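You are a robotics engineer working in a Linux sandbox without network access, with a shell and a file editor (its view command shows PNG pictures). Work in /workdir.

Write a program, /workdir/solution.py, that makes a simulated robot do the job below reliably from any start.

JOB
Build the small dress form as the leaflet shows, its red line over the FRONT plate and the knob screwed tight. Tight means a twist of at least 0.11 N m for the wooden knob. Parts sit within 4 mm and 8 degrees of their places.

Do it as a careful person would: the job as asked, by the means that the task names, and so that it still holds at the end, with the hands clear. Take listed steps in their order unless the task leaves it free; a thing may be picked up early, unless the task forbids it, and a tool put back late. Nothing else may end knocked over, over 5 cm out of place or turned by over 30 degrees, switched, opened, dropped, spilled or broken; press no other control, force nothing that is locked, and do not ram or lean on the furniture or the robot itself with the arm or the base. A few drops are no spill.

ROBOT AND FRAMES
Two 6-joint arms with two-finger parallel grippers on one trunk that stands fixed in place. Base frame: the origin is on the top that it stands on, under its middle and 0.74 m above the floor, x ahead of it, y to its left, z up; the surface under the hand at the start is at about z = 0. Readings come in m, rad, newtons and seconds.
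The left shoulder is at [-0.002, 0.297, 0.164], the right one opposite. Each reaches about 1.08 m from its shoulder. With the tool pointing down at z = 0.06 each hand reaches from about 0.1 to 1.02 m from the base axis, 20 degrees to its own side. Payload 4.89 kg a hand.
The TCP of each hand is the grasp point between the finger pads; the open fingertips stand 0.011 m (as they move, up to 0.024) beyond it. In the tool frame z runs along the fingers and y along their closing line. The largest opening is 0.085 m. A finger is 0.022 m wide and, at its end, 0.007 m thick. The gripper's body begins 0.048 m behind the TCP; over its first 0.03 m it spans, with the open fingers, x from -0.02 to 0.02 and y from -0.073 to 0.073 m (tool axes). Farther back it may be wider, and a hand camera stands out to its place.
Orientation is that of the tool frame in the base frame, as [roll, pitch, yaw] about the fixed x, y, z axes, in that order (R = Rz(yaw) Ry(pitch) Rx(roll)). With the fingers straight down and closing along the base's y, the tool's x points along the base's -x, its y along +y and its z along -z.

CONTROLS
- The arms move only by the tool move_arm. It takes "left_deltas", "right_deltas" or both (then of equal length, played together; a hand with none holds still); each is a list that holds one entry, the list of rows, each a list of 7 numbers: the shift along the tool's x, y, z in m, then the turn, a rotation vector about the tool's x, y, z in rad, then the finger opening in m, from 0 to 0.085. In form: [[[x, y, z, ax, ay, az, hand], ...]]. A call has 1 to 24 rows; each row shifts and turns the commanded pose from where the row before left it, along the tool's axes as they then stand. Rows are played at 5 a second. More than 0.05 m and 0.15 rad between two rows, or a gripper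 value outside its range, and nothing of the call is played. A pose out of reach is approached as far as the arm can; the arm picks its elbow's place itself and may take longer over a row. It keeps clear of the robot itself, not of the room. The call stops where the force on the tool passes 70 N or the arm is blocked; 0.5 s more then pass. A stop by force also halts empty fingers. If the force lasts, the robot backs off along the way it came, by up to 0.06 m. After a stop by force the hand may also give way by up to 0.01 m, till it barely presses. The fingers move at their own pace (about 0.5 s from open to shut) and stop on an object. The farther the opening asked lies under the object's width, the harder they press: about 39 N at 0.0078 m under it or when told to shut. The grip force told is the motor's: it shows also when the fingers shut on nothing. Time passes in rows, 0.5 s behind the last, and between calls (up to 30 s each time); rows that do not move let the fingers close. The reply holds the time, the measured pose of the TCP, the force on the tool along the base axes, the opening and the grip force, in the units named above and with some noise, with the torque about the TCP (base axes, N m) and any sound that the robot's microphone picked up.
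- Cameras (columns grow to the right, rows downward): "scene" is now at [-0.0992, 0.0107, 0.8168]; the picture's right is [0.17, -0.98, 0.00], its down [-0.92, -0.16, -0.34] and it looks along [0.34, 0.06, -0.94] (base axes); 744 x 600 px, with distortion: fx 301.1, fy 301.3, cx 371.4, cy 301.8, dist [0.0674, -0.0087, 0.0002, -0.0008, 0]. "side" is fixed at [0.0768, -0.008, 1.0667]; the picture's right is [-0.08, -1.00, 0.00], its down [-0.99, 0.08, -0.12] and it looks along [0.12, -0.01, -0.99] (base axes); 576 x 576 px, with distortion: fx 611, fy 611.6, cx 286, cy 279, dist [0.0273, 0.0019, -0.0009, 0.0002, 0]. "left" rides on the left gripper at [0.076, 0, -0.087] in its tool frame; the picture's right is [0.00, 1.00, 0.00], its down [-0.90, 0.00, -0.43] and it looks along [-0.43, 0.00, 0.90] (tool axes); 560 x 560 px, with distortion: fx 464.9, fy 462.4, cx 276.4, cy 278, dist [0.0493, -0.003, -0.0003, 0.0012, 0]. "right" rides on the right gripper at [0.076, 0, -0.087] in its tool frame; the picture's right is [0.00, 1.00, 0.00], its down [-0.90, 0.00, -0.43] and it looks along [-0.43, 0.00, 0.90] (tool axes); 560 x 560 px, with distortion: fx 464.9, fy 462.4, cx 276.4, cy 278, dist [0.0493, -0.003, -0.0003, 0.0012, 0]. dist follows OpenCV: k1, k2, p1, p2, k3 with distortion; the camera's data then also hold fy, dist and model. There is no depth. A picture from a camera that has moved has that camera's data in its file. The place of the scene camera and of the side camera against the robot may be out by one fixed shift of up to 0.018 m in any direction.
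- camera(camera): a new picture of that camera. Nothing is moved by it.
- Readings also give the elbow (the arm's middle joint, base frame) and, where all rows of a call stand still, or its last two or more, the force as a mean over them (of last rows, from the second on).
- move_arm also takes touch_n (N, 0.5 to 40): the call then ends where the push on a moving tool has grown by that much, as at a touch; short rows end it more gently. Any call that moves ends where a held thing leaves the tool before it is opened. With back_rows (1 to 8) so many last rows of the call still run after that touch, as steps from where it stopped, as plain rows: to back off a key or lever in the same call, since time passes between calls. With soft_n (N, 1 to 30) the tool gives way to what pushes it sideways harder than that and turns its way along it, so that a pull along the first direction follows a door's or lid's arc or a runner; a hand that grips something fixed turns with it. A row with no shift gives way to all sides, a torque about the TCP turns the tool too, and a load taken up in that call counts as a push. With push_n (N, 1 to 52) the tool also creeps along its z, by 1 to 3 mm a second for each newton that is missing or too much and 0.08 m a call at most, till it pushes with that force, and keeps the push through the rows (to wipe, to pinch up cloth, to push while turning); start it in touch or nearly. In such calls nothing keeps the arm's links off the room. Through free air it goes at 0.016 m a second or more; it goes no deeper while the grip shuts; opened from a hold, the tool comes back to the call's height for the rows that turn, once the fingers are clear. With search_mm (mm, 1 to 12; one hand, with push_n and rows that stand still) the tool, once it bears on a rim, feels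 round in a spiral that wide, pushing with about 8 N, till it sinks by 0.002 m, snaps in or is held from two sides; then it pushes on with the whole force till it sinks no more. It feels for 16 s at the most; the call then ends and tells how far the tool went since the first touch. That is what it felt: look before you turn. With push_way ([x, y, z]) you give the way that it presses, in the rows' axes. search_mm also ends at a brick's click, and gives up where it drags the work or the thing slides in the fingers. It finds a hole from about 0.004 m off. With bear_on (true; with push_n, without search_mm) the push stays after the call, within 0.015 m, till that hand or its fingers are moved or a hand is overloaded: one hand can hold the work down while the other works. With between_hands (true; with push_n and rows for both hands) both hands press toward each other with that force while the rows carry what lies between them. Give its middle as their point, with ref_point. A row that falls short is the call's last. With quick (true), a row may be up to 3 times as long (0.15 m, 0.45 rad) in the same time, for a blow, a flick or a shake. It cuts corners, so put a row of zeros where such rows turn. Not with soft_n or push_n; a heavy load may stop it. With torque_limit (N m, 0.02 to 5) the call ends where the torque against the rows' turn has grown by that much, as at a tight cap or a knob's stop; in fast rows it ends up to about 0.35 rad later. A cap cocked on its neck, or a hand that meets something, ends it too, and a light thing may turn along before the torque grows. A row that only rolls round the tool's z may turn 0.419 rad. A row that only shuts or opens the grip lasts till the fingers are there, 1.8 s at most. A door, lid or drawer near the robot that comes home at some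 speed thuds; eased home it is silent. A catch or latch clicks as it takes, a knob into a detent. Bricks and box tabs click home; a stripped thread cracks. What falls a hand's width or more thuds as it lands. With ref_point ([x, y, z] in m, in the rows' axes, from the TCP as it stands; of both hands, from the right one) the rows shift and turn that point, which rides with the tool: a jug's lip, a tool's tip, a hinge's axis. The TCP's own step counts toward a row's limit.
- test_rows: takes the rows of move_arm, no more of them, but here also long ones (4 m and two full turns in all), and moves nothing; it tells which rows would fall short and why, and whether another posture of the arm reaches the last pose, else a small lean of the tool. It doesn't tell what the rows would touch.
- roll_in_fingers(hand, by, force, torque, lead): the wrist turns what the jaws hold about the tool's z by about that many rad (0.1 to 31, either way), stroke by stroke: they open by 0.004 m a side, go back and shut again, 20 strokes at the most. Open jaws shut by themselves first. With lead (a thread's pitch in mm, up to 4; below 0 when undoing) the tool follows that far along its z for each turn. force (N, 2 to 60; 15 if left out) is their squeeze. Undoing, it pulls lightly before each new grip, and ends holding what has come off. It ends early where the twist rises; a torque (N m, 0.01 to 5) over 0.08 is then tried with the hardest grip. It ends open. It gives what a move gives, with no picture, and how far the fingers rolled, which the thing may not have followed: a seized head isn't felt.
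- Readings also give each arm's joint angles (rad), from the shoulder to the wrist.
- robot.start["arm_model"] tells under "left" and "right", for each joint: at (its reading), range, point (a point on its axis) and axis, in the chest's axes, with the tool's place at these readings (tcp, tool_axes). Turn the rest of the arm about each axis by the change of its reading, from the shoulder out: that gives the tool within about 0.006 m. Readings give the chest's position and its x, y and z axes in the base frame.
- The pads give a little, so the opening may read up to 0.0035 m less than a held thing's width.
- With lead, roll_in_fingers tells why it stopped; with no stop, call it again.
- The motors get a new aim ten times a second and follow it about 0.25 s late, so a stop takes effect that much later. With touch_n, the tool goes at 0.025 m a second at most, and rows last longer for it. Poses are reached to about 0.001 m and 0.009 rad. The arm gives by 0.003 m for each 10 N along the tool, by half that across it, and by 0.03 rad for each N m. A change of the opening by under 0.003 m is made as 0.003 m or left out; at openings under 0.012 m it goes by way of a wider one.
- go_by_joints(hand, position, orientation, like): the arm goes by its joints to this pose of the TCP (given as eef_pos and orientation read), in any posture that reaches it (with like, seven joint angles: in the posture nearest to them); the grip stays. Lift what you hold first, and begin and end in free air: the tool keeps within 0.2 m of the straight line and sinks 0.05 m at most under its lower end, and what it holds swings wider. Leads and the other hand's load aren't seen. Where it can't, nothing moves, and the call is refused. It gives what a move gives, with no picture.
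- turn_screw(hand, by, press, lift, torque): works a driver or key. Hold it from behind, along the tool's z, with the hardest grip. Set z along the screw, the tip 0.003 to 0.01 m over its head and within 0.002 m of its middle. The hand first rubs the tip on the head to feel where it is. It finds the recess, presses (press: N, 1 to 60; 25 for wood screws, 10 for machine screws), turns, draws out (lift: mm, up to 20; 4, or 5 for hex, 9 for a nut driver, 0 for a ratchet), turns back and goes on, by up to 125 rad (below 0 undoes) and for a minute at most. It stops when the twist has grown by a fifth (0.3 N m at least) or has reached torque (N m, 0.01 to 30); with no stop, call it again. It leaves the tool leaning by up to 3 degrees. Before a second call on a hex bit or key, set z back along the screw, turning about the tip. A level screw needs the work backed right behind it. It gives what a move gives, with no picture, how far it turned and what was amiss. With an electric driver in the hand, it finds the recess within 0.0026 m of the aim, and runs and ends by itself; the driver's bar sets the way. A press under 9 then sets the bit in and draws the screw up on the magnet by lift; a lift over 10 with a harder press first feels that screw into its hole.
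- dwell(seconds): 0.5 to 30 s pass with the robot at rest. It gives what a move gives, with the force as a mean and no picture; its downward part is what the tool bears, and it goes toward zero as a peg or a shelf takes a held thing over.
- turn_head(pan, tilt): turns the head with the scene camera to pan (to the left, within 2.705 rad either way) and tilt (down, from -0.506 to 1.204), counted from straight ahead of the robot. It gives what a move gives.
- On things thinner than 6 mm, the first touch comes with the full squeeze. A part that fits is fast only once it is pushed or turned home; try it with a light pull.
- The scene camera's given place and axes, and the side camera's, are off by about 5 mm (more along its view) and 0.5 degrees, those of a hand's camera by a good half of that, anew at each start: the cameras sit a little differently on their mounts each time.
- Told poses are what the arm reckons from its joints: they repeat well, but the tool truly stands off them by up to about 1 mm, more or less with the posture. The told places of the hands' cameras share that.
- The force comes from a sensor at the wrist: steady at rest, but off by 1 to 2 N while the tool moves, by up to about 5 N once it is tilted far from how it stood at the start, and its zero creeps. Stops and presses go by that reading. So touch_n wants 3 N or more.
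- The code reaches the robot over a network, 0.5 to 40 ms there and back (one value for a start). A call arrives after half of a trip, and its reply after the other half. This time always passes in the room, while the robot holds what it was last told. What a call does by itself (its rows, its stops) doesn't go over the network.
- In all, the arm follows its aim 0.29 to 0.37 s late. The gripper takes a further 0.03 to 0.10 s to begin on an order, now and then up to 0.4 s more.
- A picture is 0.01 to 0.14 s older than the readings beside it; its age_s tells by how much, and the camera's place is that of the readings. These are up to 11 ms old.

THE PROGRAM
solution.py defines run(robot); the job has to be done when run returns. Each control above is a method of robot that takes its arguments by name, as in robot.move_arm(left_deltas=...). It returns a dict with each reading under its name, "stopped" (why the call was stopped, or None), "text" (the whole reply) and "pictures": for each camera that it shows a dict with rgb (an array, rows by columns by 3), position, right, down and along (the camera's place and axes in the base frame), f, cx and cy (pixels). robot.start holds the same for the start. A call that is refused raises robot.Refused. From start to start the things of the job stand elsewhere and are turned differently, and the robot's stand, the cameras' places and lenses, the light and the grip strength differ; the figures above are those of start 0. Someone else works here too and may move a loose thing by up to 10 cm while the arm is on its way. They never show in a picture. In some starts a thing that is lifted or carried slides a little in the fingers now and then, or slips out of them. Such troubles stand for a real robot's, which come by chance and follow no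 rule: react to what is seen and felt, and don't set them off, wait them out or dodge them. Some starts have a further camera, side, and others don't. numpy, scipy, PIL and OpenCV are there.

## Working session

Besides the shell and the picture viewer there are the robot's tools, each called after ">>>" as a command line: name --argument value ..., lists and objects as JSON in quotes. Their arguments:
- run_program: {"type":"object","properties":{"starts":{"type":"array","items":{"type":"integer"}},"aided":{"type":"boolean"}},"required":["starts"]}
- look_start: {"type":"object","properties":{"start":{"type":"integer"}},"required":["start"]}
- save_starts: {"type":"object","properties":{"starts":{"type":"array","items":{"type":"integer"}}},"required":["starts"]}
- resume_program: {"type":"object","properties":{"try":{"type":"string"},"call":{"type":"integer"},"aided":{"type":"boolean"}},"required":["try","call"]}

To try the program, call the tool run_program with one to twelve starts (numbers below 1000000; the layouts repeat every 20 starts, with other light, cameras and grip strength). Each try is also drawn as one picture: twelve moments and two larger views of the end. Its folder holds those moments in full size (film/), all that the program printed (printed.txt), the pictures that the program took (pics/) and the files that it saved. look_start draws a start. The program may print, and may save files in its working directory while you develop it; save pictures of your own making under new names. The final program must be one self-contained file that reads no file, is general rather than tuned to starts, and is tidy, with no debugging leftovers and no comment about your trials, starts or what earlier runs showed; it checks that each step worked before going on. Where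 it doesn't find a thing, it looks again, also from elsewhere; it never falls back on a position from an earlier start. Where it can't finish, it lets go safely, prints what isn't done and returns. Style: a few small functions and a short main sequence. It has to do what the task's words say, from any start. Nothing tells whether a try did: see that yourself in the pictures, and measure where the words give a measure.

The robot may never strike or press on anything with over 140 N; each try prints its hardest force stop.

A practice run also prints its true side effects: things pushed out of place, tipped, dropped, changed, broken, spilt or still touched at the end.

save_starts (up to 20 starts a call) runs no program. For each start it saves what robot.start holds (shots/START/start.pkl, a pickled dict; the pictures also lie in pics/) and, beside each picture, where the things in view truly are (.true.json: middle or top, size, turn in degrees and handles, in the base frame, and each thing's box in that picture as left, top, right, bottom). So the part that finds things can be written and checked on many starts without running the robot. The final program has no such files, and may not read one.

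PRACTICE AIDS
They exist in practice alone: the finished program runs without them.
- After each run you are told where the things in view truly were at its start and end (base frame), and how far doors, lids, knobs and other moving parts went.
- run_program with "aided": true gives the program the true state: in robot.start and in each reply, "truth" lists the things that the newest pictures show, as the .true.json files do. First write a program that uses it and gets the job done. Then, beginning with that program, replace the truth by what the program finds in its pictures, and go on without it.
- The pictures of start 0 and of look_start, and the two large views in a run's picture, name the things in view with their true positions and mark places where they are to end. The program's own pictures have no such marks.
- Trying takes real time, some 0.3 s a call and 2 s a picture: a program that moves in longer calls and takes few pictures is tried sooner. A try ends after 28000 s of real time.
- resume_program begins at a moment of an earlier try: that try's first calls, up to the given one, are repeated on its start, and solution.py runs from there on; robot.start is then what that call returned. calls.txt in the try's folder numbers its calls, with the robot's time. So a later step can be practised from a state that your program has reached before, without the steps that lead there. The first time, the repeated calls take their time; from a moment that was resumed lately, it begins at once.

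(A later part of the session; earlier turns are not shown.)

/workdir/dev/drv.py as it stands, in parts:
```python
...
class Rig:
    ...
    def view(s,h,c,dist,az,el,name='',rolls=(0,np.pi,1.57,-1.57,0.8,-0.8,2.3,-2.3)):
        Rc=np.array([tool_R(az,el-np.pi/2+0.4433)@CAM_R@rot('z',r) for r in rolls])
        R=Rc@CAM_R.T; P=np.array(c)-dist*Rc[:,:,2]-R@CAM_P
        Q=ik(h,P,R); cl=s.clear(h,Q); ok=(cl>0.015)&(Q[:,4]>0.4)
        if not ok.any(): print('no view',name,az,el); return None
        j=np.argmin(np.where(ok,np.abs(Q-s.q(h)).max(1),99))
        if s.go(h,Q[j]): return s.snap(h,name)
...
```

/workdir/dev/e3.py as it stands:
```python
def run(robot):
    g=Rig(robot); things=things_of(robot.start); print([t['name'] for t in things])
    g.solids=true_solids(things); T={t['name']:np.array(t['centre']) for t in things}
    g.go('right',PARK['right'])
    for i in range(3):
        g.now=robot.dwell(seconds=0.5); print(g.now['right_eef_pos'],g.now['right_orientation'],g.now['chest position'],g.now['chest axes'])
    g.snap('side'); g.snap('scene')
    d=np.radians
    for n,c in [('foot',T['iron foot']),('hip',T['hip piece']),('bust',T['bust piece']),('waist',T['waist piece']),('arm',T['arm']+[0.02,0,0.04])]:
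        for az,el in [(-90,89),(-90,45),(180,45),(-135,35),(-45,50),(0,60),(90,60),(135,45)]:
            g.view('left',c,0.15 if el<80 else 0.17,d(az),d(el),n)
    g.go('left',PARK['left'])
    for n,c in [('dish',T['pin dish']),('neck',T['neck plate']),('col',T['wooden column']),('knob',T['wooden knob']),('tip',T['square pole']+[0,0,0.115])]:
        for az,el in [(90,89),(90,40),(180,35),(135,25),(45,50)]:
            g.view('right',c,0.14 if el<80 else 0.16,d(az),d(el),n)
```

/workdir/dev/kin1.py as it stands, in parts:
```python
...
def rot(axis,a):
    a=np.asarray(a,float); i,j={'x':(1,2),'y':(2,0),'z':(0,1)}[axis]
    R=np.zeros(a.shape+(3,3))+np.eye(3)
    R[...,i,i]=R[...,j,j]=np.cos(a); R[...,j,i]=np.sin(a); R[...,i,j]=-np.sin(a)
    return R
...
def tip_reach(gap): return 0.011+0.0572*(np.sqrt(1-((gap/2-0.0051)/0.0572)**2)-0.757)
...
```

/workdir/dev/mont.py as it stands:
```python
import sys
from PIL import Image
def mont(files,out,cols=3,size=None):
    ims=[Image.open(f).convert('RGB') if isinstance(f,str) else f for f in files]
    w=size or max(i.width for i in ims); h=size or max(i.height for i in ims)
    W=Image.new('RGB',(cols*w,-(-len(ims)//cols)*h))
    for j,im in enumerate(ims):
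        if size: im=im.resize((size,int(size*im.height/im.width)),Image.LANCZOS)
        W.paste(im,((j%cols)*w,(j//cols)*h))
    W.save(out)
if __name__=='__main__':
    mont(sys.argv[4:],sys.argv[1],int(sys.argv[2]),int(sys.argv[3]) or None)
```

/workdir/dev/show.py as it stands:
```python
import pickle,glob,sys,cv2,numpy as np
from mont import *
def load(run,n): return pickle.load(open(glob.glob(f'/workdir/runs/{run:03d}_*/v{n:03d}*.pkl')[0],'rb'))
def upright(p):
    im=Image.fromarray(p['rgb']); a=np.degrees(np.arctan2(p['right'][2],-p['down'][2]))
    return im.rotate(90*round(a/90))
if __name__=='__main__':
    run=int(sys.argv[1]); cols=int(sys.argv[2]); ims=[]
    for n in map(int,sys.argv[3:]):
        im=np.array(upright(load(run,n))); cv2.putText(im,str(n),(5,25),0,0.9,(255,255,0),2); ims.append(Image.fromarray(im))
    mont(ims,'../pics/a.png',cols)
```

View /workdir/pics/a.png

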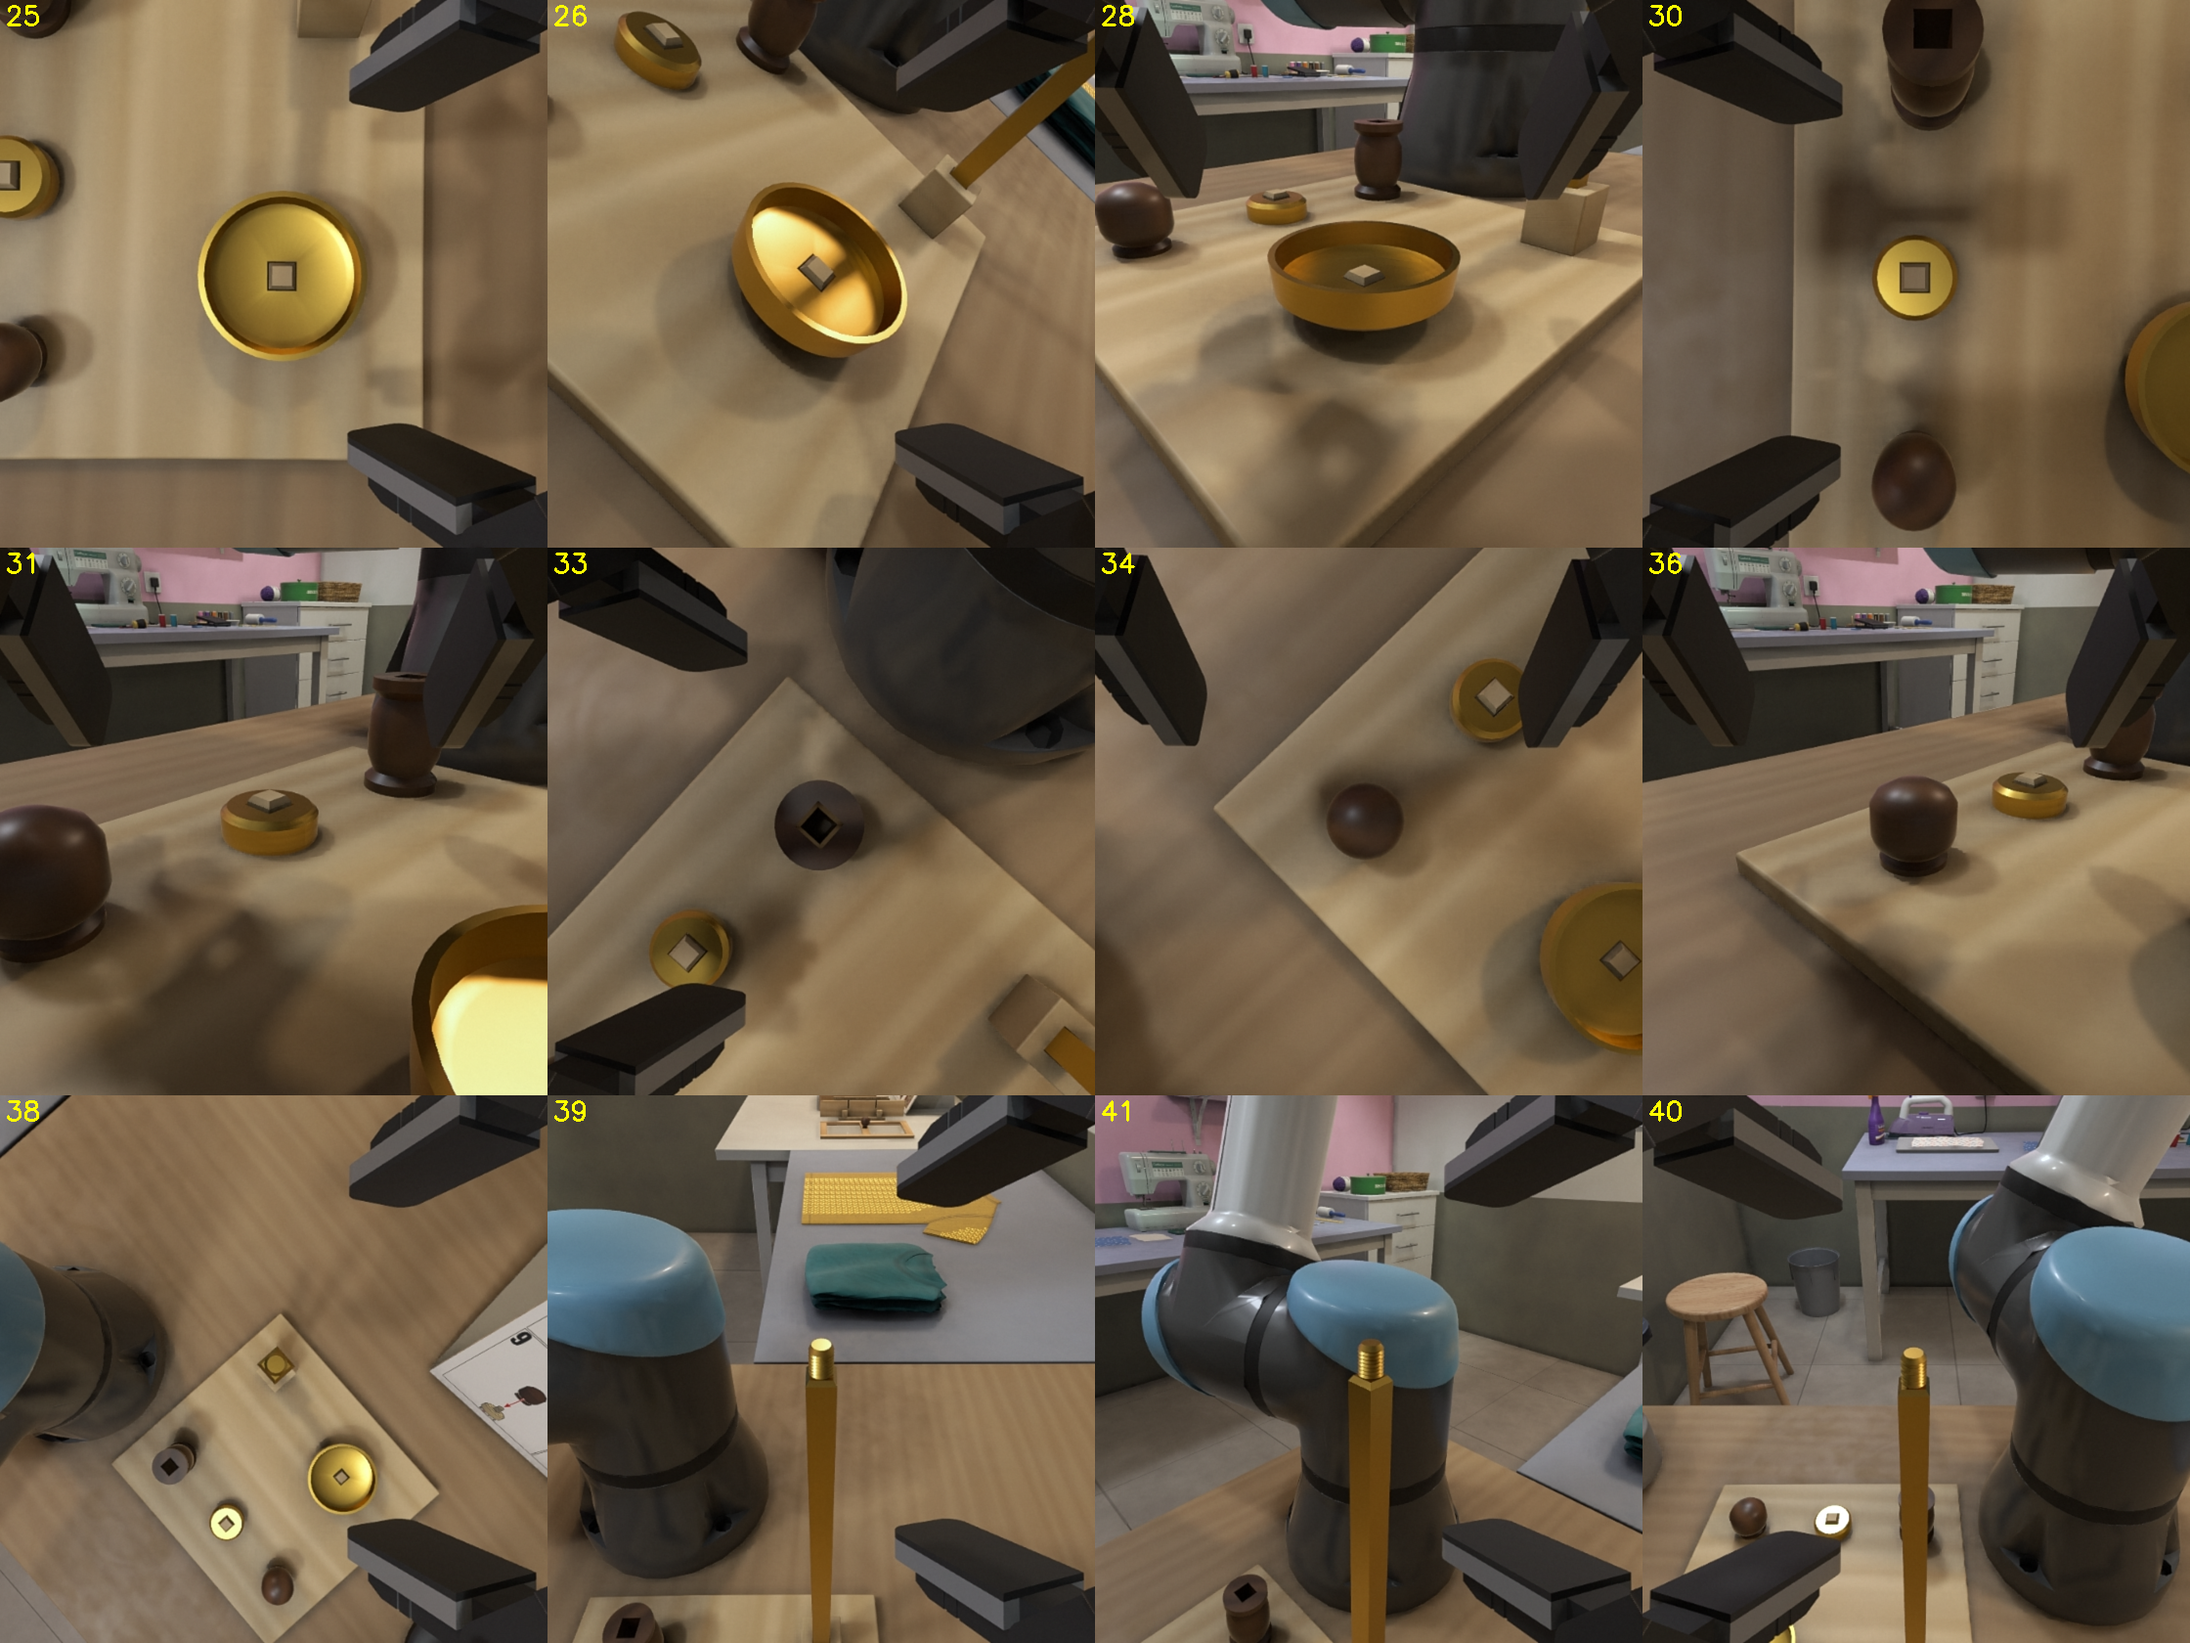

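```bash
cd /workdir/dev; cat > vis1.py <<'EOF'
import cv2
# ---- shapes
def ring(a,z,b=None,n=2.,x=0.,y=0.,count=32):
    t=(np.arange(count)+0.5)*2*np.pi/count; c,s=np.cos(t),np.sin(t)
    k=(np.abs(c)**n+np.abs(s)**n)**(-1/n)
    return np.c_[x+a*k*c,y+(b or a)*k*s,z+0*t]
def oblong(a,z,b=None,x=0.,y=0.):
    b=b or a
    return np.array([[x+a,y+b,z],[x-a,y+b,z],[x-a,y-b,z],[x+a,y-b,z]],float)
def unit(v): return v/(np.linalg.norm(v,axis=-1,keepdims=True)+1e-12)
def loft(*rings):
    A=np.array(rings); A=np.concatenate([0*A[:1]+A[0].mean(0),A,0*A[:1]+A[-1].mean(0)]); B=np.roll(A,-1,1)
    N=unit(np.cross(B[1:]-A[:-1],A[1:]-B[:-1]))
    E=np.concatenate([np.stack([A[1:-1],B[1:-1],N[:-1],N[1:]],2),np.stack([A[1:-2],A[2:-1],N[1:-1],np.roll(N[1:-1],1,1)],2)]).reshape(-1,4,3)
    T=np.concatenate([np.stack([A[1:-1],B[1:-1],B[2:]],2),np.stack([A[:-2],B[1:-1],A[1:-1]],2)]).reshape(-1,3,3)
    return E,(E[:,2]*E[:,3]).sum(1)<0.72,T
def turned(*profile,**kw): return loft(*[ring(r,z,**kw) for r,z in profile])
def block(a,b,z0,z1,x=0.,y=0.): return loft(oblong(a,z0,b,x,y),oblong(a,z1,b,x,y))
def mark(P,normal=None):
    Q=np.roll(P,-1,0); N=unit(np.cross(Q-P,[0,0,1.])) if normal is None else 0*P+normal
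    return np.stack([P,Q,N,N],1),np.ones(len(P),bool),np.zeros((0,3,3))
def shape(*pieces): return tuple(np.concatenate(x) for x in zip(*pieces))
UP=np.array([0,0,1.])
# ---- pictures
class View:
    def __init__(s,pic,offset=np.zeros(6)):
        s.pic=pic; s.img=pic['rgb'].astype(np.float32)
        R=np.stack([pic['right'],pic['down'],pic['along']],1); s.told=(np.array(pic['position']),Rot.from_matrix(R).as_matrix())
        s.correct(offset); s.blockers=np.zeros((0,3,3))
    def correct(s,offset):
        p,R=s.told; s.p=p+R@offset[:3]; s.R=R@Rot.from_rotvec(offset[3:]).as_matrix()
    def project(s,X):
        Y=(X-s.p)@s.R; z=np.maximum(Y[...,2],1e-3); x,y=Y[...,0]/z,Y[...,1]/z
        k1,k2,p1,p2=s.pic['dist'][:4]; r2=np.minimum(x*x+y*y,4); k=1+k1*r2+k2*r2*r2
        return np.stack([s.pic['cx']+s.pic['f']*(x*k+2*p1*x*y+p2*(r2+2*x*x)),s.pic['cy']+s.pic['fy']*(y*k+2*p2*x*y+p1*(r2+2*y*y))],-1)
    def inside(s,uv,edge=4): return ((uv>edge)&(uv<np.array(s.img.shape[1::-1])-1-edge)).all(-1)
def hidden(X,eye,T):
    if not len(T): return np.zeros(len(X),bool)
    A=T-eye; n=np.cross(A[:,1]-A[:,0],A[:,2]-A[:,0]); d=(n*A[:,0]).sum(1); A,n,d=A[d<0],n[d<0],d[d<0]
    D=X-eye; L=np.linalg.norm(D,axis=1,keepdims=True); D=D/L
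    hit=np.all([D@np.cross(A[:,i],A[:,(i+1)%3]).T<=0 for i in range(3)],0)
    return (hit&((D@n.T)*(L-0.004)<d)).any(1)
def placed(X,pose): return pose[0]+X@pose[1].T
def visible_edges(view,model,pose,spacing=4):
    E,sharp,T=model; eye=(view.p-pose[0])@pose[1]
    D=unit(eye-E[:,:2].mean(1)); f1,f2=(D*E[:,2]).sum(1),(D*E[:,3]).sum(1)
    idx=np.nonzero((f1*f2<0)|(sharp&(np.maximum(f1,f2)>0.15)))[0]
    uv=view.project(placed(E[idx,:2],pose)); L=np.linalg.norm(uv[:,1]-uv[:,0],axis=1)
    n=np.where(L>0.4*spacing,np.clip(np.round(L/spacing),1,300),0).astype(int)
    i=np.repeat(idx,n); t=(np.concatenate([(np.arange(k)+0.5)/k for k in n if k]+[[]]))[:,None]
    X=E[i,0]*(1-t)+E[i,1]*t; W=placed(X,pose)
    ok=view.inside(view.project(W)); i,t,X,W=i[ok],t[ok],X[ok],W[ok]
    ok=~hidden(X,eye,T)&~hidden(W,view.p,view.blockers)
    return i[ok],t[ok]
def edge_points(model,i,t): E=model[0]; return E[i,0]*(1-t)+E[i,1]*t,unit(E[i,1]-E[i,0])
def pixels(view,X,D,pose):
    uv=view.project(placed(X,pose)); d=unit(view.project(placed(X+1e-4*D,pose))-uv)
    return uv,np.stack([-d[...,1],d[...,0]],-1)
def feel_edges(view,uv,n,reach):
    """offset along n to the nearest clear edge, and its strength"""
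    k=np.arange(-reach-1.5,reach+1.6,0.5); d=np.c_[n[:,1],-n[:,0]]
    prof=0
    for a in(-1.5,0,1.5):
        P=(uv[:,None]+a*d[:,None]+k[:,None]*n[:,None]).astype(np.float32)
        prof=prof+cv2.remap(view.img,P[...,0],P[...,1],cv2.INTER_CUBIC,borderMode=cv2.BORDER_REPLICATE)/3
    step=prof[:,3:]+prof[:,2:-1]-prof[:,1:-2]-prof[:,:-3]; k=k[2:-1]-0.25
    g=np.linalg.norm(step,axis=2); rel=np.linalg.norm(step/(prof[:,2:-1]+prof[:,1:-2]+60),axis=2)
    peak=(g[:,1:-1]>=g[:,:-2])&(g[:,1:-1]>g[:,2:])
    s=np.minimum(rel[:,1:-1]/0.15,1)*peak
    j=np.argmax(s*np.exp(-0.7*(k[1:-1]/reach)**2),1); r=np.arange(len(uv))
    a,b,c=g[r,j],g[r,j+1],g[r,j+2]
    return k[j+1]+0.25*np.clip((a-c)/(a-2*b+c-1e-6),-1,1),s[r,j]
EOF
cat > devfit.py <<'EOF'
from kin1 import *
exec(open('/workdir/dev/vis1.py').read())
from show import load,mont,Image
from scipy.optimize import least_squares
import copy
def tool_of(v): return v.pic['tool']
def finger_blockers(v):
    g=v.pic['gap']; t=tip_reach(g)
    m=shape(*[b for s in(-1,1) for b in (block(0.013,0.006,t-0.04,t+0.002,0,s*(g/2+0.0045)),block(0.02,0.018,-0.08,t-0.033,0,s*(g/2+0.016)),block(0.01,0.005,t-0.04,t-0.008,0,s*(g/2+0.012)))])
    return placed(m[2],v.pic['tool'])
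def mkview(run,n,off=np.zeros(6)):
    v=View(load(run,n),off); v.n=n
    if 'gap' in v.pic: v.blockers=finger_blockers(v)
    return v
def pose6(x): return (np.array(x[:3]),rot('z',x[5])@rot('y',x[4])@rot('x',x[3]))
def draw(v,items,zoom=None,size=420):
    pts=[]
    for model,pose in items:
        i,t=visible_edges(v,model,pose,2.5); X,D=edge_points(model,i,t); pts.append(v.project(placed(X,pose)))
    pts=np.concatenate(pts)
    if not len(pts): return Image.new('RGB',(size,size))
    c=(pts.max(0)+pts.min(0))/2; w=(pts.max(0)-pts.min(0)).max()*1.15+16
    if zoom: c=v.project(np.array(zoom[0])); w=zoom[1]
    k=size/w; M=np.array([[k,0,size/2-k*c[0]],[0,k,size/2-k*c[1]]])
    im=cv2.warpAffine(v.img,M,(size,size),flags=cv2.INTER_CUBIC); im=(255*np.clip(im/np.percentile(im,98),0,1)**0.7).astype(np.uint8)
    for u in pts@M[:,:2].T+M[:,2]: cv2.circle(im,tuple(int(round(a*8)) for a in u),6,(0,255,255),-1,cv2.LINE_AA,3)
    cv2.putText(im,str(getattr(v,'n','')),(3,16),0,0.6,(255,255,0),1)
    return Image.fromarray(im)
def joint(P,free,build,views,reaches=(8,5,3,2,1.5),verbose=True):
    """P dict of arrays; free: dict name-> sigma array; build(P,view)->[(model,pose)]; cam offsets P['cam_'+hand], P['v%d']"""
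    P={k:np.array(v,float) for k,v in P.items()}; P0=copy.deepcopy(P)
    ix=[(k,j,s) for k,S in free.items() for j,s in enumerate(np.broadcast_to(S,P[k].shape).ravel()) if s>0]
    def setv(x):
        for (k,j,s),a in zip(ix,x): P[k].flat[j]=P0[k].flat[j]+a*s
        for v in views:
            v.correct(P.get('cam_'+v.pic['cam'],np.zeros(6))); v.p=v.p+P.get('v%d'%v.n,0)
    x=np.zeros(len(ix))
    for reach in reaches:
        setv(x); obs=[]; items=build(P)
        for v in views:
            base=v.blockers
            for k,(m,pose,use) in enumerate(items):
                if use is not None and v.n not in use: continue
                v.blockers=np.concatenate([base]+[placed(mm[2],pp) for kk,(mm,pp,uu) in enumerate(items) if kk!=k and (uu is None or v.n in uu)])
                i,t=visible_edges(v,m,pose)
                if len(i)<5: continue
                uv,n=pixels(v,*edge_points(m,i,t),pose); o,s=feel_edges(v,uv,n,reach); ok=s>0.2
                obs.append((v,k,i[ok],t[ok],uv[ok]+n[ok]*o[ok,None],n[ok],s[ok]))
            v.blockers=base
        def res(x):
            setv(x); items=build(P)
            return np.concatenate([((v.project(placed(edge_points(items[k][0],i,t)[0],items[k][1]))-u)*n).sum(1)*s for v,k,i,t,u,n,s in obs])
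        r=res(x); J=np.stack([(res(x+1e-2*e)-r)/1e-2 for e in np.eye(len(x))],1); dx=np.zeros(len(x))
        for it in range(8):
            w=1/(1+((r+J@dx)/(0.25*reach))**2)/1.0**2
            H=(J.T*w)@J+np.eye(len(x)); dx=-np.linalg.solve(H,(J.T*w)@r+x)
        x=x+dx; r=res(x)
    if verbose:
        print('median |r| %.2f n=%d'%(np.median(abs(r)),len(r)))
        for k in free: print('  ',k,np.round(P[k]*1000,2).tolist())
    return P
EOF
cat > f1.py <<'EOF'
from devfit import *
import pickle
mm=1e-3
def foot(s):
    R,h0,r1,h1,r2,h2,a,H,hole,pa,pb,py,pz=s
    return shape(turned((R,0),(R,h0),(r1,h1),(r2,h2),count=48),block(a,a,h2,H),mark(oblong(hole,H),UP),mark(oblong(pa,pz,pb,0,py),UP))
def top(s): a,b,n,z,hole=s; return shape(mark(ring(a,z,b,n*1000,count=48),UP),mark(oblong(hole,z),UP))
def bust(s):
    a,b,z,hole,sx,sa,sb,sz,ia,ib,ix,z0=s
    return shape(mark(ring(a,z,b),UP),mark(oblong(hole,z),UP),*[p for k in(-1,1) for p in(block(sa,sb,z0,sz,k*sx),mark(oblong(ia,sz,ib,k*ix),UP))])
def board(s): return shape(block(s[0],s[1],0,0.008))
d=np.radians
P=dict(cam_left=np.zeros(6),foot=[0.141,-0.008,0,0,0,d(-81)],hip=[0.093,-0.167,0.008,0,0,d(-95)],waist=[0.082,-0.271,0.008,0,0,d(-95)],bust=[0.187,-0.18,0.008,0,0,d(-96)],board=[0.138,-0.224,0,0,0,d(-95)],
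 s_foot=np.array([60,5,52,10,20,15,10,37,5.4,16,5.5,-47,13])*mm,s_hip=np.array([33,22,2.3,50,5.6])*mm,s_waist=np.array([33,22,2.3,28,5.6])*mm,s_bust=np.array([11,11,76,5.6,43,4,8,58,2,6,43,44])*mm,s_board=[0.105,0.1])
views=[mkview(5,n) for n in list(range(3,17))+[17,19,24]]
def build(P): return [(foot(P['s_foot']),pose6(P['foot']),range(3,9)),(top(P['s_hip']),pose6(P['hip']),[5,9,10,11,13,14,19]),(top(P['s_waist']),pose6(P['waist']),[9,10,15,16]),(bust(P['s_bust']),pose6(P['bust']),[12,13,14,17,19,24]),(board(P['s_board']),pose6(P['board']),[9,10,12,15,16,17,19,24])]
pz=[1e-3,1e-3,0,0,0,0.02]
free=dict(cam_left=[4e-3]*3+[6e-3]*3,foot=pz,hip=pz,waist=pz,bust=pz,board=pz)
P=joint(P,free,build,views,(14,10,7,5))
free.update(s_foot=np.array([0,2,2,2,0,2,1,0,1,2,2,2,2])*mm,s_hip=np.array([2,2,.3,0,1])*mm,s_waist=np.array([2,2,.3,0,1])*mm,s_bust=np.array([2,2,0,1,2,1,1,3,1,1,1,3])*mm)
P=joint(P,free,build,views,(8,6,4,3,2))
for v in views: P['v%d'%v.n]=np.zeros(3); free['v%d'%v.n]=5e-4
P=joint(P,free,build,views,(3,2,1.5))
pickle.dump(P,open('P1.pkl','wb'))
it=build(P); V={v.n:v for v in views}
mont([draw(V[n],[it[k][:2]]) for n,k in[(3,0),(4,0),(5,0),(10,1),(16,2),(12,3),(13,3),(14,3)]],'../pics/a.png',4)
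EOF
time python3 f1.py
```

```text
median |r| 0.90 n=7896
   cam_left [-1.66, 0.89, 2.32, -10.53, 4.1, 8.54]
   foot [140.44, -8.08, 0.0, 0.0, 0.0, -1403.03]
   hip [90.92, -167.17, 8.0, 0.0, 0.0, -1662.27]
   waist [81.54, -271.42, 8.0, 0.0, 0.0, -1652.5]
   bust [188.93, -181.73, 8.0, 0.0, 0.0, -1673.65]
   board [137.91, -223.72, 0.0, 0.0, 0.0, -1660.85]
median |r| 0.43 n=7340
   cam_left [-1.47, 1.19, 1.73, -10.38, 3.1, 7.64]
   foot [140.57, -8.05, 0.0, 0.0, 0.0, -1398.56]
   hip [90.88, -167.45, 8.0, 0.0, 0.0, -1666.51]
   waist [81.54, -271.08, 8.0, 0.0, 0.0, -1661.2]
   bust [189.76, -181.04, 8.0, 0.0, 0.0, -1672.94]
   board [137.75, -223.65, 0.0, 0.0, 0.0, -1659.8]
   s_foot [60.0, 7.55, 56.67, 10.87, 20.0, 13.24, 9.76, 37.0, 5.18, 16.14, 5.37, -47.66, 13.24]
   s_hip [33.2, 21.96, 2.41, 50.0, 5.34]
   s_waist [32.1, 21.47, 2.4, 28.0, 5.19]
   s_bust [12.74, 12.49, 76.0, 5.04, 42.92, 3.63, 8.06, 57.28, 1.44, 5.88, 43.07, 47.41]
median |r| 0.23 n=7277
   cam_left [-1.46, 1.48, 1.86, -8.92, 3.08, 6.25]
   foot [140.62, -7.99, 0.0, 0.0, 0.0, -1399.53]
   hip [90.67, -167.11, 8.0, 0.0, 0.0, -1662.36]
   waist [81.0, -271.33, 8.0, 0.0, 0.0, -1666.56]
   bust [190.45, -180.84, 8.0, 0.0, 0.0, -1673.72]
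   board [137.52, -223.72, 0.0, 0.0, 0.0, -1658.85]
   s_foot [60.0, 7.14, 56.65, 10.63, 20.0, 13.19, 9.77, 37.0, 5.15, 16.28, 5.37, -47.57, 13.16]
   s_hip [33.28, 21.94, 2.39, 50.0, 5.32]
   s_waist [32.17, 21.36, 2.4, 28.0, 5.28]
   s_bust [12.45, 12.67, 76.0, 5.35, 42.85, 3.76, 8.19, 56.96, 1.11, 5.83, 43.42, 47.49]
   v3 [0.07, 0.03, -0.58]
   v4 [0.11, 0.06, -0.12]
   v5 [0.17, 0.32, 0.16]
   v6 [0.1, -0.05, -0.03]
   v7 [-0.04, 0.06, -0.39]
   v8 [-0.08, 0.17, -0.5]
   v9 [-0.23, 0.16, 0.37]
   v10 [-0.26, 0.04, 0.15]
   v11 [-0.36, 0.32, 0.09]
   v12 [0.37, 0.02, 0.71]
   v13 [0.43, 0.07, -0.5]
   v14 [0.48, 0.11, -0.35]
   v15 [-0.71, -0.13, 0.34]
   v16 [-0.58, -0.38, 0.2]
   v17 [0.14, -0.44, 0.03]
   v19 [0.2, -0.56, -0.64]
   v24 [0.25, 0.13, -0.42]
real	0m6.870s
user	0m7.967s
sys	0m0.331s
```

View /workdir/pics/a.png

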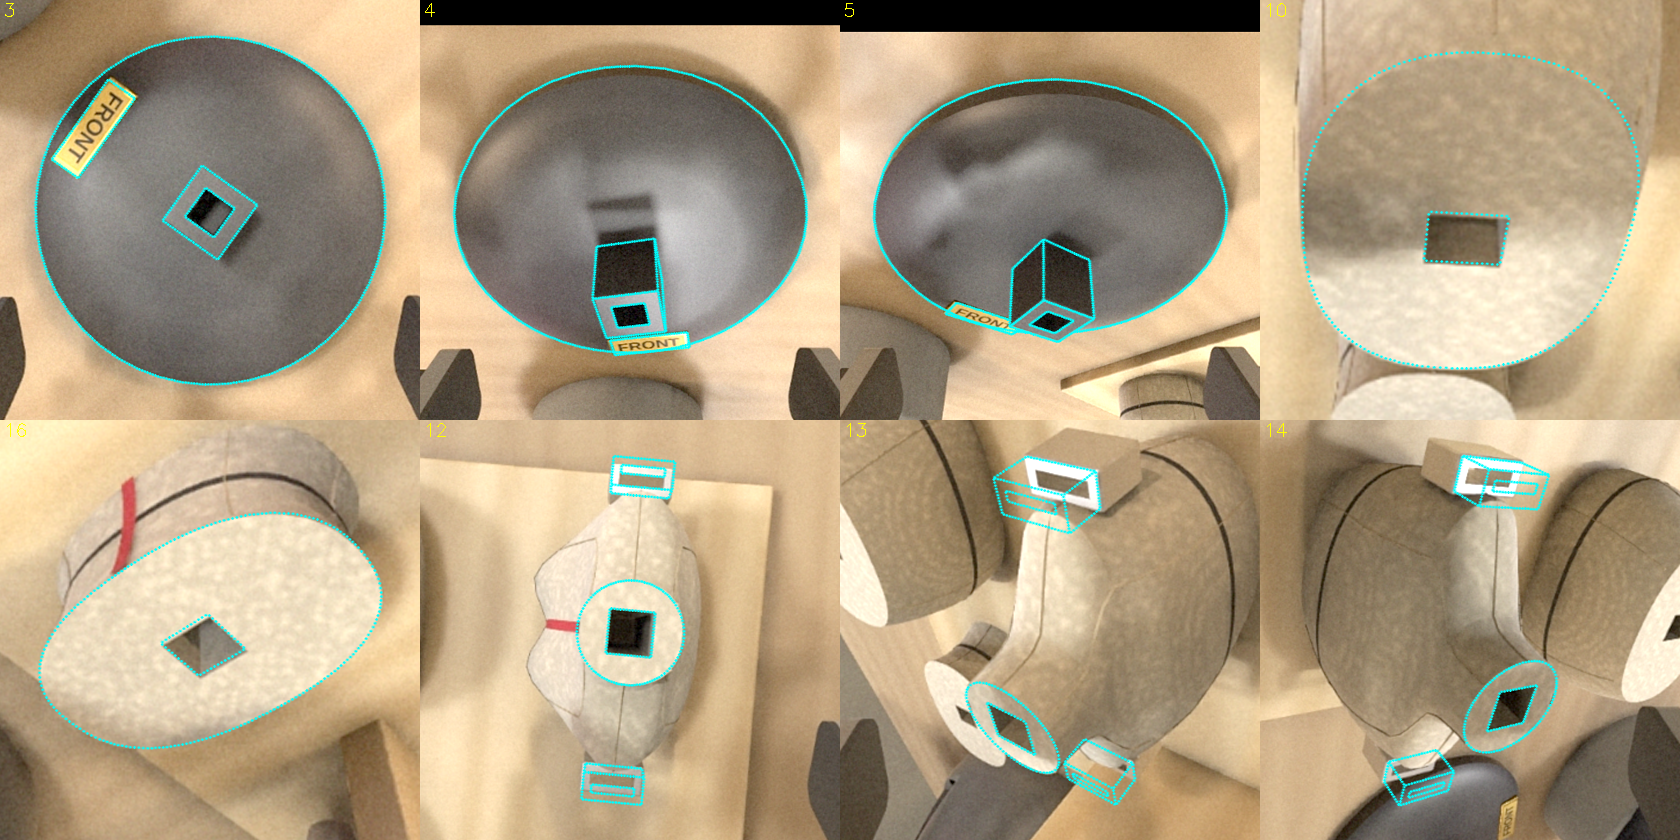

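```bash
cd /workdir/dev; cat > f2.py <<'EOF'
from devfit import *
import pickle
mm=1e-3
def prof(s,**k): return turned(*np.reshape(s,(-1,2)),**k)
def dish(s): return shape(prof(s[:-1]),mark(oblong(s[-1],s[-2]),UP))
def neck(s): return shape(prof(s[:-1]),mark(oblong(s[-1],s[-2]),UP))
def knob(s): return shape(prof(s))
def pole(s): a,H,r,h,r2,H2=s; return shape(block(a,a,0,H),turned((r,H),(r,h),(r2,H2),count=16))
def board(s): return shape(block(0.105,0.1,0,0.008),block(s[0],s[0],0.008,s[1],s[2],s[3]))
d=np.radians; y=d(-90)
P=dict(cam_right=np.zeros(6),dish=[0.164,0.19,0.014,0,0,y],neck=[0.064,0.225,0.008,0,0,y],col=[0.069,0.293,0.008,0,0,y],knob=[0.064,0.159,0.008,0,0,y],pole=[0.181,0.293,0.008,0,0,y],board=[0.119,0.225,0,0,0,y],
 s_dish=np.array([20,0,28,3,29,14,27,14,26,5,20,4,5.3])*mm,s_neck=np.array([15,0,15,7.5,13,10,5.3])*mm,
 s_col=np.array([14,0,14,4,10.5,7,13,14,14,22,13,31,11,36,14,38,14,42,5.3])*mm,s_knob=np.array([11,0,11,3,9,5,13,10,13.5,16,13,21,10,25.5,5,27.5,1,28])*mm,s_pole=np.array([5,234,4,244,3,246])*mm,s_board=np.array([10,34,-68,62])*mm)
views=[mkview(5,n) for n in range(25,43)]
low=list(range(25,38))
def build(P): return [(dish(P['s_dish']),pose6(P['dish']),low),(neck(P['s_neck']),pose6(P['neck']),low),(neck(P['s_col']),pose6(P['col']),low),(knob(P['s_knob']),pose6(P['knob']),low),(pole(P['s_pole']),pose6(P['pole']),None),(board(P['s_board']),pose6(P['board']),low+[38])]
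pz=[5e-4,5e-4,0,0,0,0.01]
free=dict(cam_right=[4e-3]*3+[6e-3]*3,dish=pz,neck=pz,col=pz,knob=pz,pole=[5e-4,5e-4,0,2e-3,2e-3,0.01],board=pz)
P=joint(P,free,build,views,(14,10,7,5),False)
def fr(k,last=True):
    s=np.ones(len(P[k]))*mm; s[1]=0
    if last: s[-2]=0
    return s
free.update(s_dish=fr('s_dish',False),s_neck=fr('s_neck'),s_col=fr('s_col'),s_knob=fr('s_knob',False),s_pole=np.array([1,2,1,1,1,0])*mm,s_board=np.array([1,1,1,1])*mm)
P=joint(P,free,build,views,(8,6,4,3,2),False)
for v in views: P['v%d'%v.n]=np.zeros(3); free['v%d'%v.n]=5e-4
P=joint(P,free,build,views,(4,3,2,2,1.5))
pickle.dump(P,open('P2.pkl','wb'))
it=build(P); V={v.n:v for v in views}
tip=([0.181,0.293,0.243],80)
mont([draw(V[n],[it[k][:2]]) for n,k in[(28,0),(26,0),(31,1),(31,2),(36,3)]]+[draw(V[n],[it[4][:2]],tip) for n in (39,41)]+[draw(V[41],[it[3][:2],it[2][:2]],tip)],'../pics/a.png',4)
EOF
time python3 f2.py
```

```text
median |r| 0.19 n=12131
   cam_right [-1.96, -0.78, -2.35, 0.05, -3.88, -3.04]
   dish [164.4, 188.45, 14.0, 0.0, 0.0, -1575.49]
   neck [63.94, 223.69, 8.0, 0.0, 0.0, -1571.58]
   col [69.05, 291.96, 8.0, 0.0, 0.0, -1572.71]
   knob [63.94, 157.28, 8.0, 0.0, 0.0, -1566.94]
   pole [181.47, 291.85, 8.0, -1.23, -0.11, -1577.84]
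   board [119.01, 223.48, 0.0, 0.0, 0.0, -1571.0]
   s_dish [20.0, 0.0, 28.09, 2.95, 29.17, 14.17, 27.09, 14.16, 26.12, 6.15, 20.0, 5.23, 5.38]
   s_neck [14.38, 0.0, 15.08, 8.2, 13.13, 10.0, 5.28]
   s_col [13.82, 0.0, 14.02, 4.12, 10.67, 7.04, 13.57, 13.13, 13.99, 22.28, 13.36, 30.38, 9.6, 35.17, 14.06, 38.31, 14.08, 42.0, 5.4]
   s_knob [10.86, 0.0, 10.94, 2.67, 10.35, 4.87, 13.24, 9.34, 13.59, 16.14, 13.44, 20.03, 11.51, 23.7, 5.83, 26.89, 1.0, 28.0]
   s_pole [5.04, 233.0, 3.99, 244.34, 3.05, 246.0]
   s_board [11.89, 33.62, -68.56, 62.49]
   v25 [-0.07, -0.03, 0.02]
   v26 [0.23, -0.02, -0.31]
   v27 [0.04, -0.29, -0.27]
   v28 [0.02, 0.34, -0.53]
   v29 [0.43, 0.0, -0.29]
   v30 [-0.25, -0.0, 0.15]
   v31 [-0.38, 0.09, -0.09]
   v32 [0.1, 0.14, -0.19]
   v33 [-0.29, 0.3, 0.31]
   v34 [-0.27, -0.47, 0.39]
   v35 [-0.21, -0.11, 0.08]
   v36 [-0.36, -0.42, -0.05]
   v37 [-0.14, -0.08, -0.11]
   v38 [0.19, 0.17, 1.04]
   v39 [0.36, -0.1, -0.02]
   v40 [0.28, 0.38, -0.21]
   v41 [0.24, 0.34, -0.36]
   v42 [0.43, 0.06, 0.25]
real	0m20.960s
user	0m28.355s
sys	0m0.315s
```

View /workdir/pics/a.png

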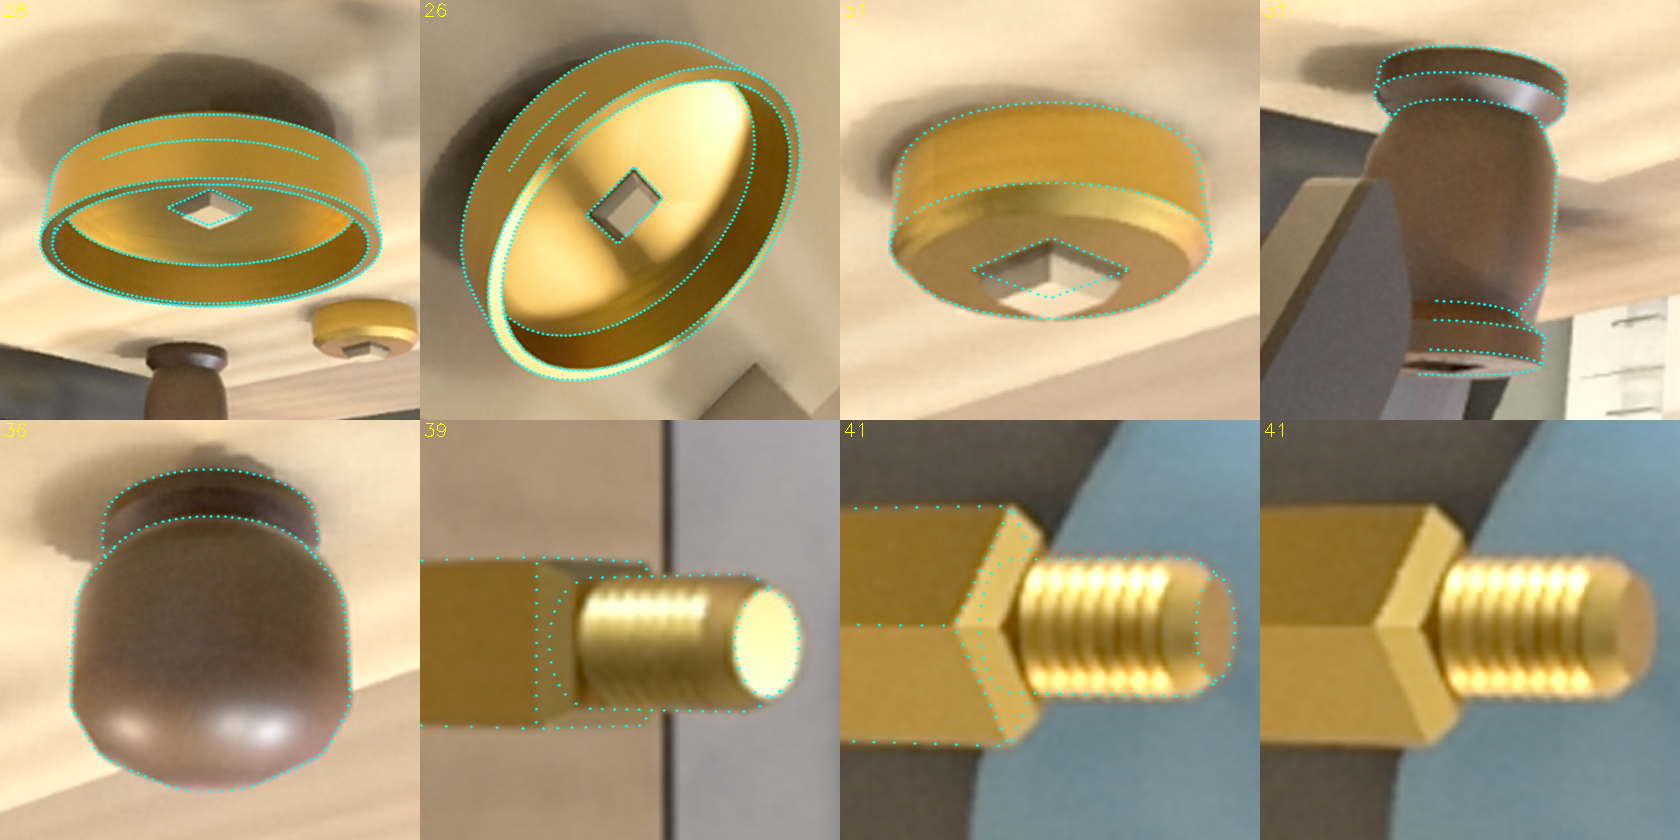

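```bash
cd /workdir; ls; ls dev runs; wc -l dev/*.py; nproc; free -g
```

```text
dev
pics
runs
shots
solution.py
start0
dev:
P1.pkl
P2.pkl
base0.py
cam0.py
devfit.py
drv.py
e1.py
e2.py
e3.py
f1.py
f2.py
feas.py
feas.txt
kin0.py
kin1.py
mk.sh
mont.py
show.py
t.py
vis1.py
world1.py

runs:
002_start15
003_start15
004_start2
005_start2
   33 dev/base0.py
   16 dev/cam0.py
   61 dev/devfit.py
   53 dev/drv.py
   14 dev/e1.py
    5 dev/e2.py
   15 dev/e3.py
   26 dev/f1.py
   31 dev/f2.py
   40 dev/feas.py
   10 dev/kin0.py
   56 dev/kin1.py
   12 dev/mont.py
   11 dev/show.py
    4 dev/t.py
   72 dev/vis1.py
   81 dev/world1.py
  540 total
2
               total        used        free      shared  buff/cache   available
Mem:               3           0           3           0           0           3
Swap:              0           0           0
```

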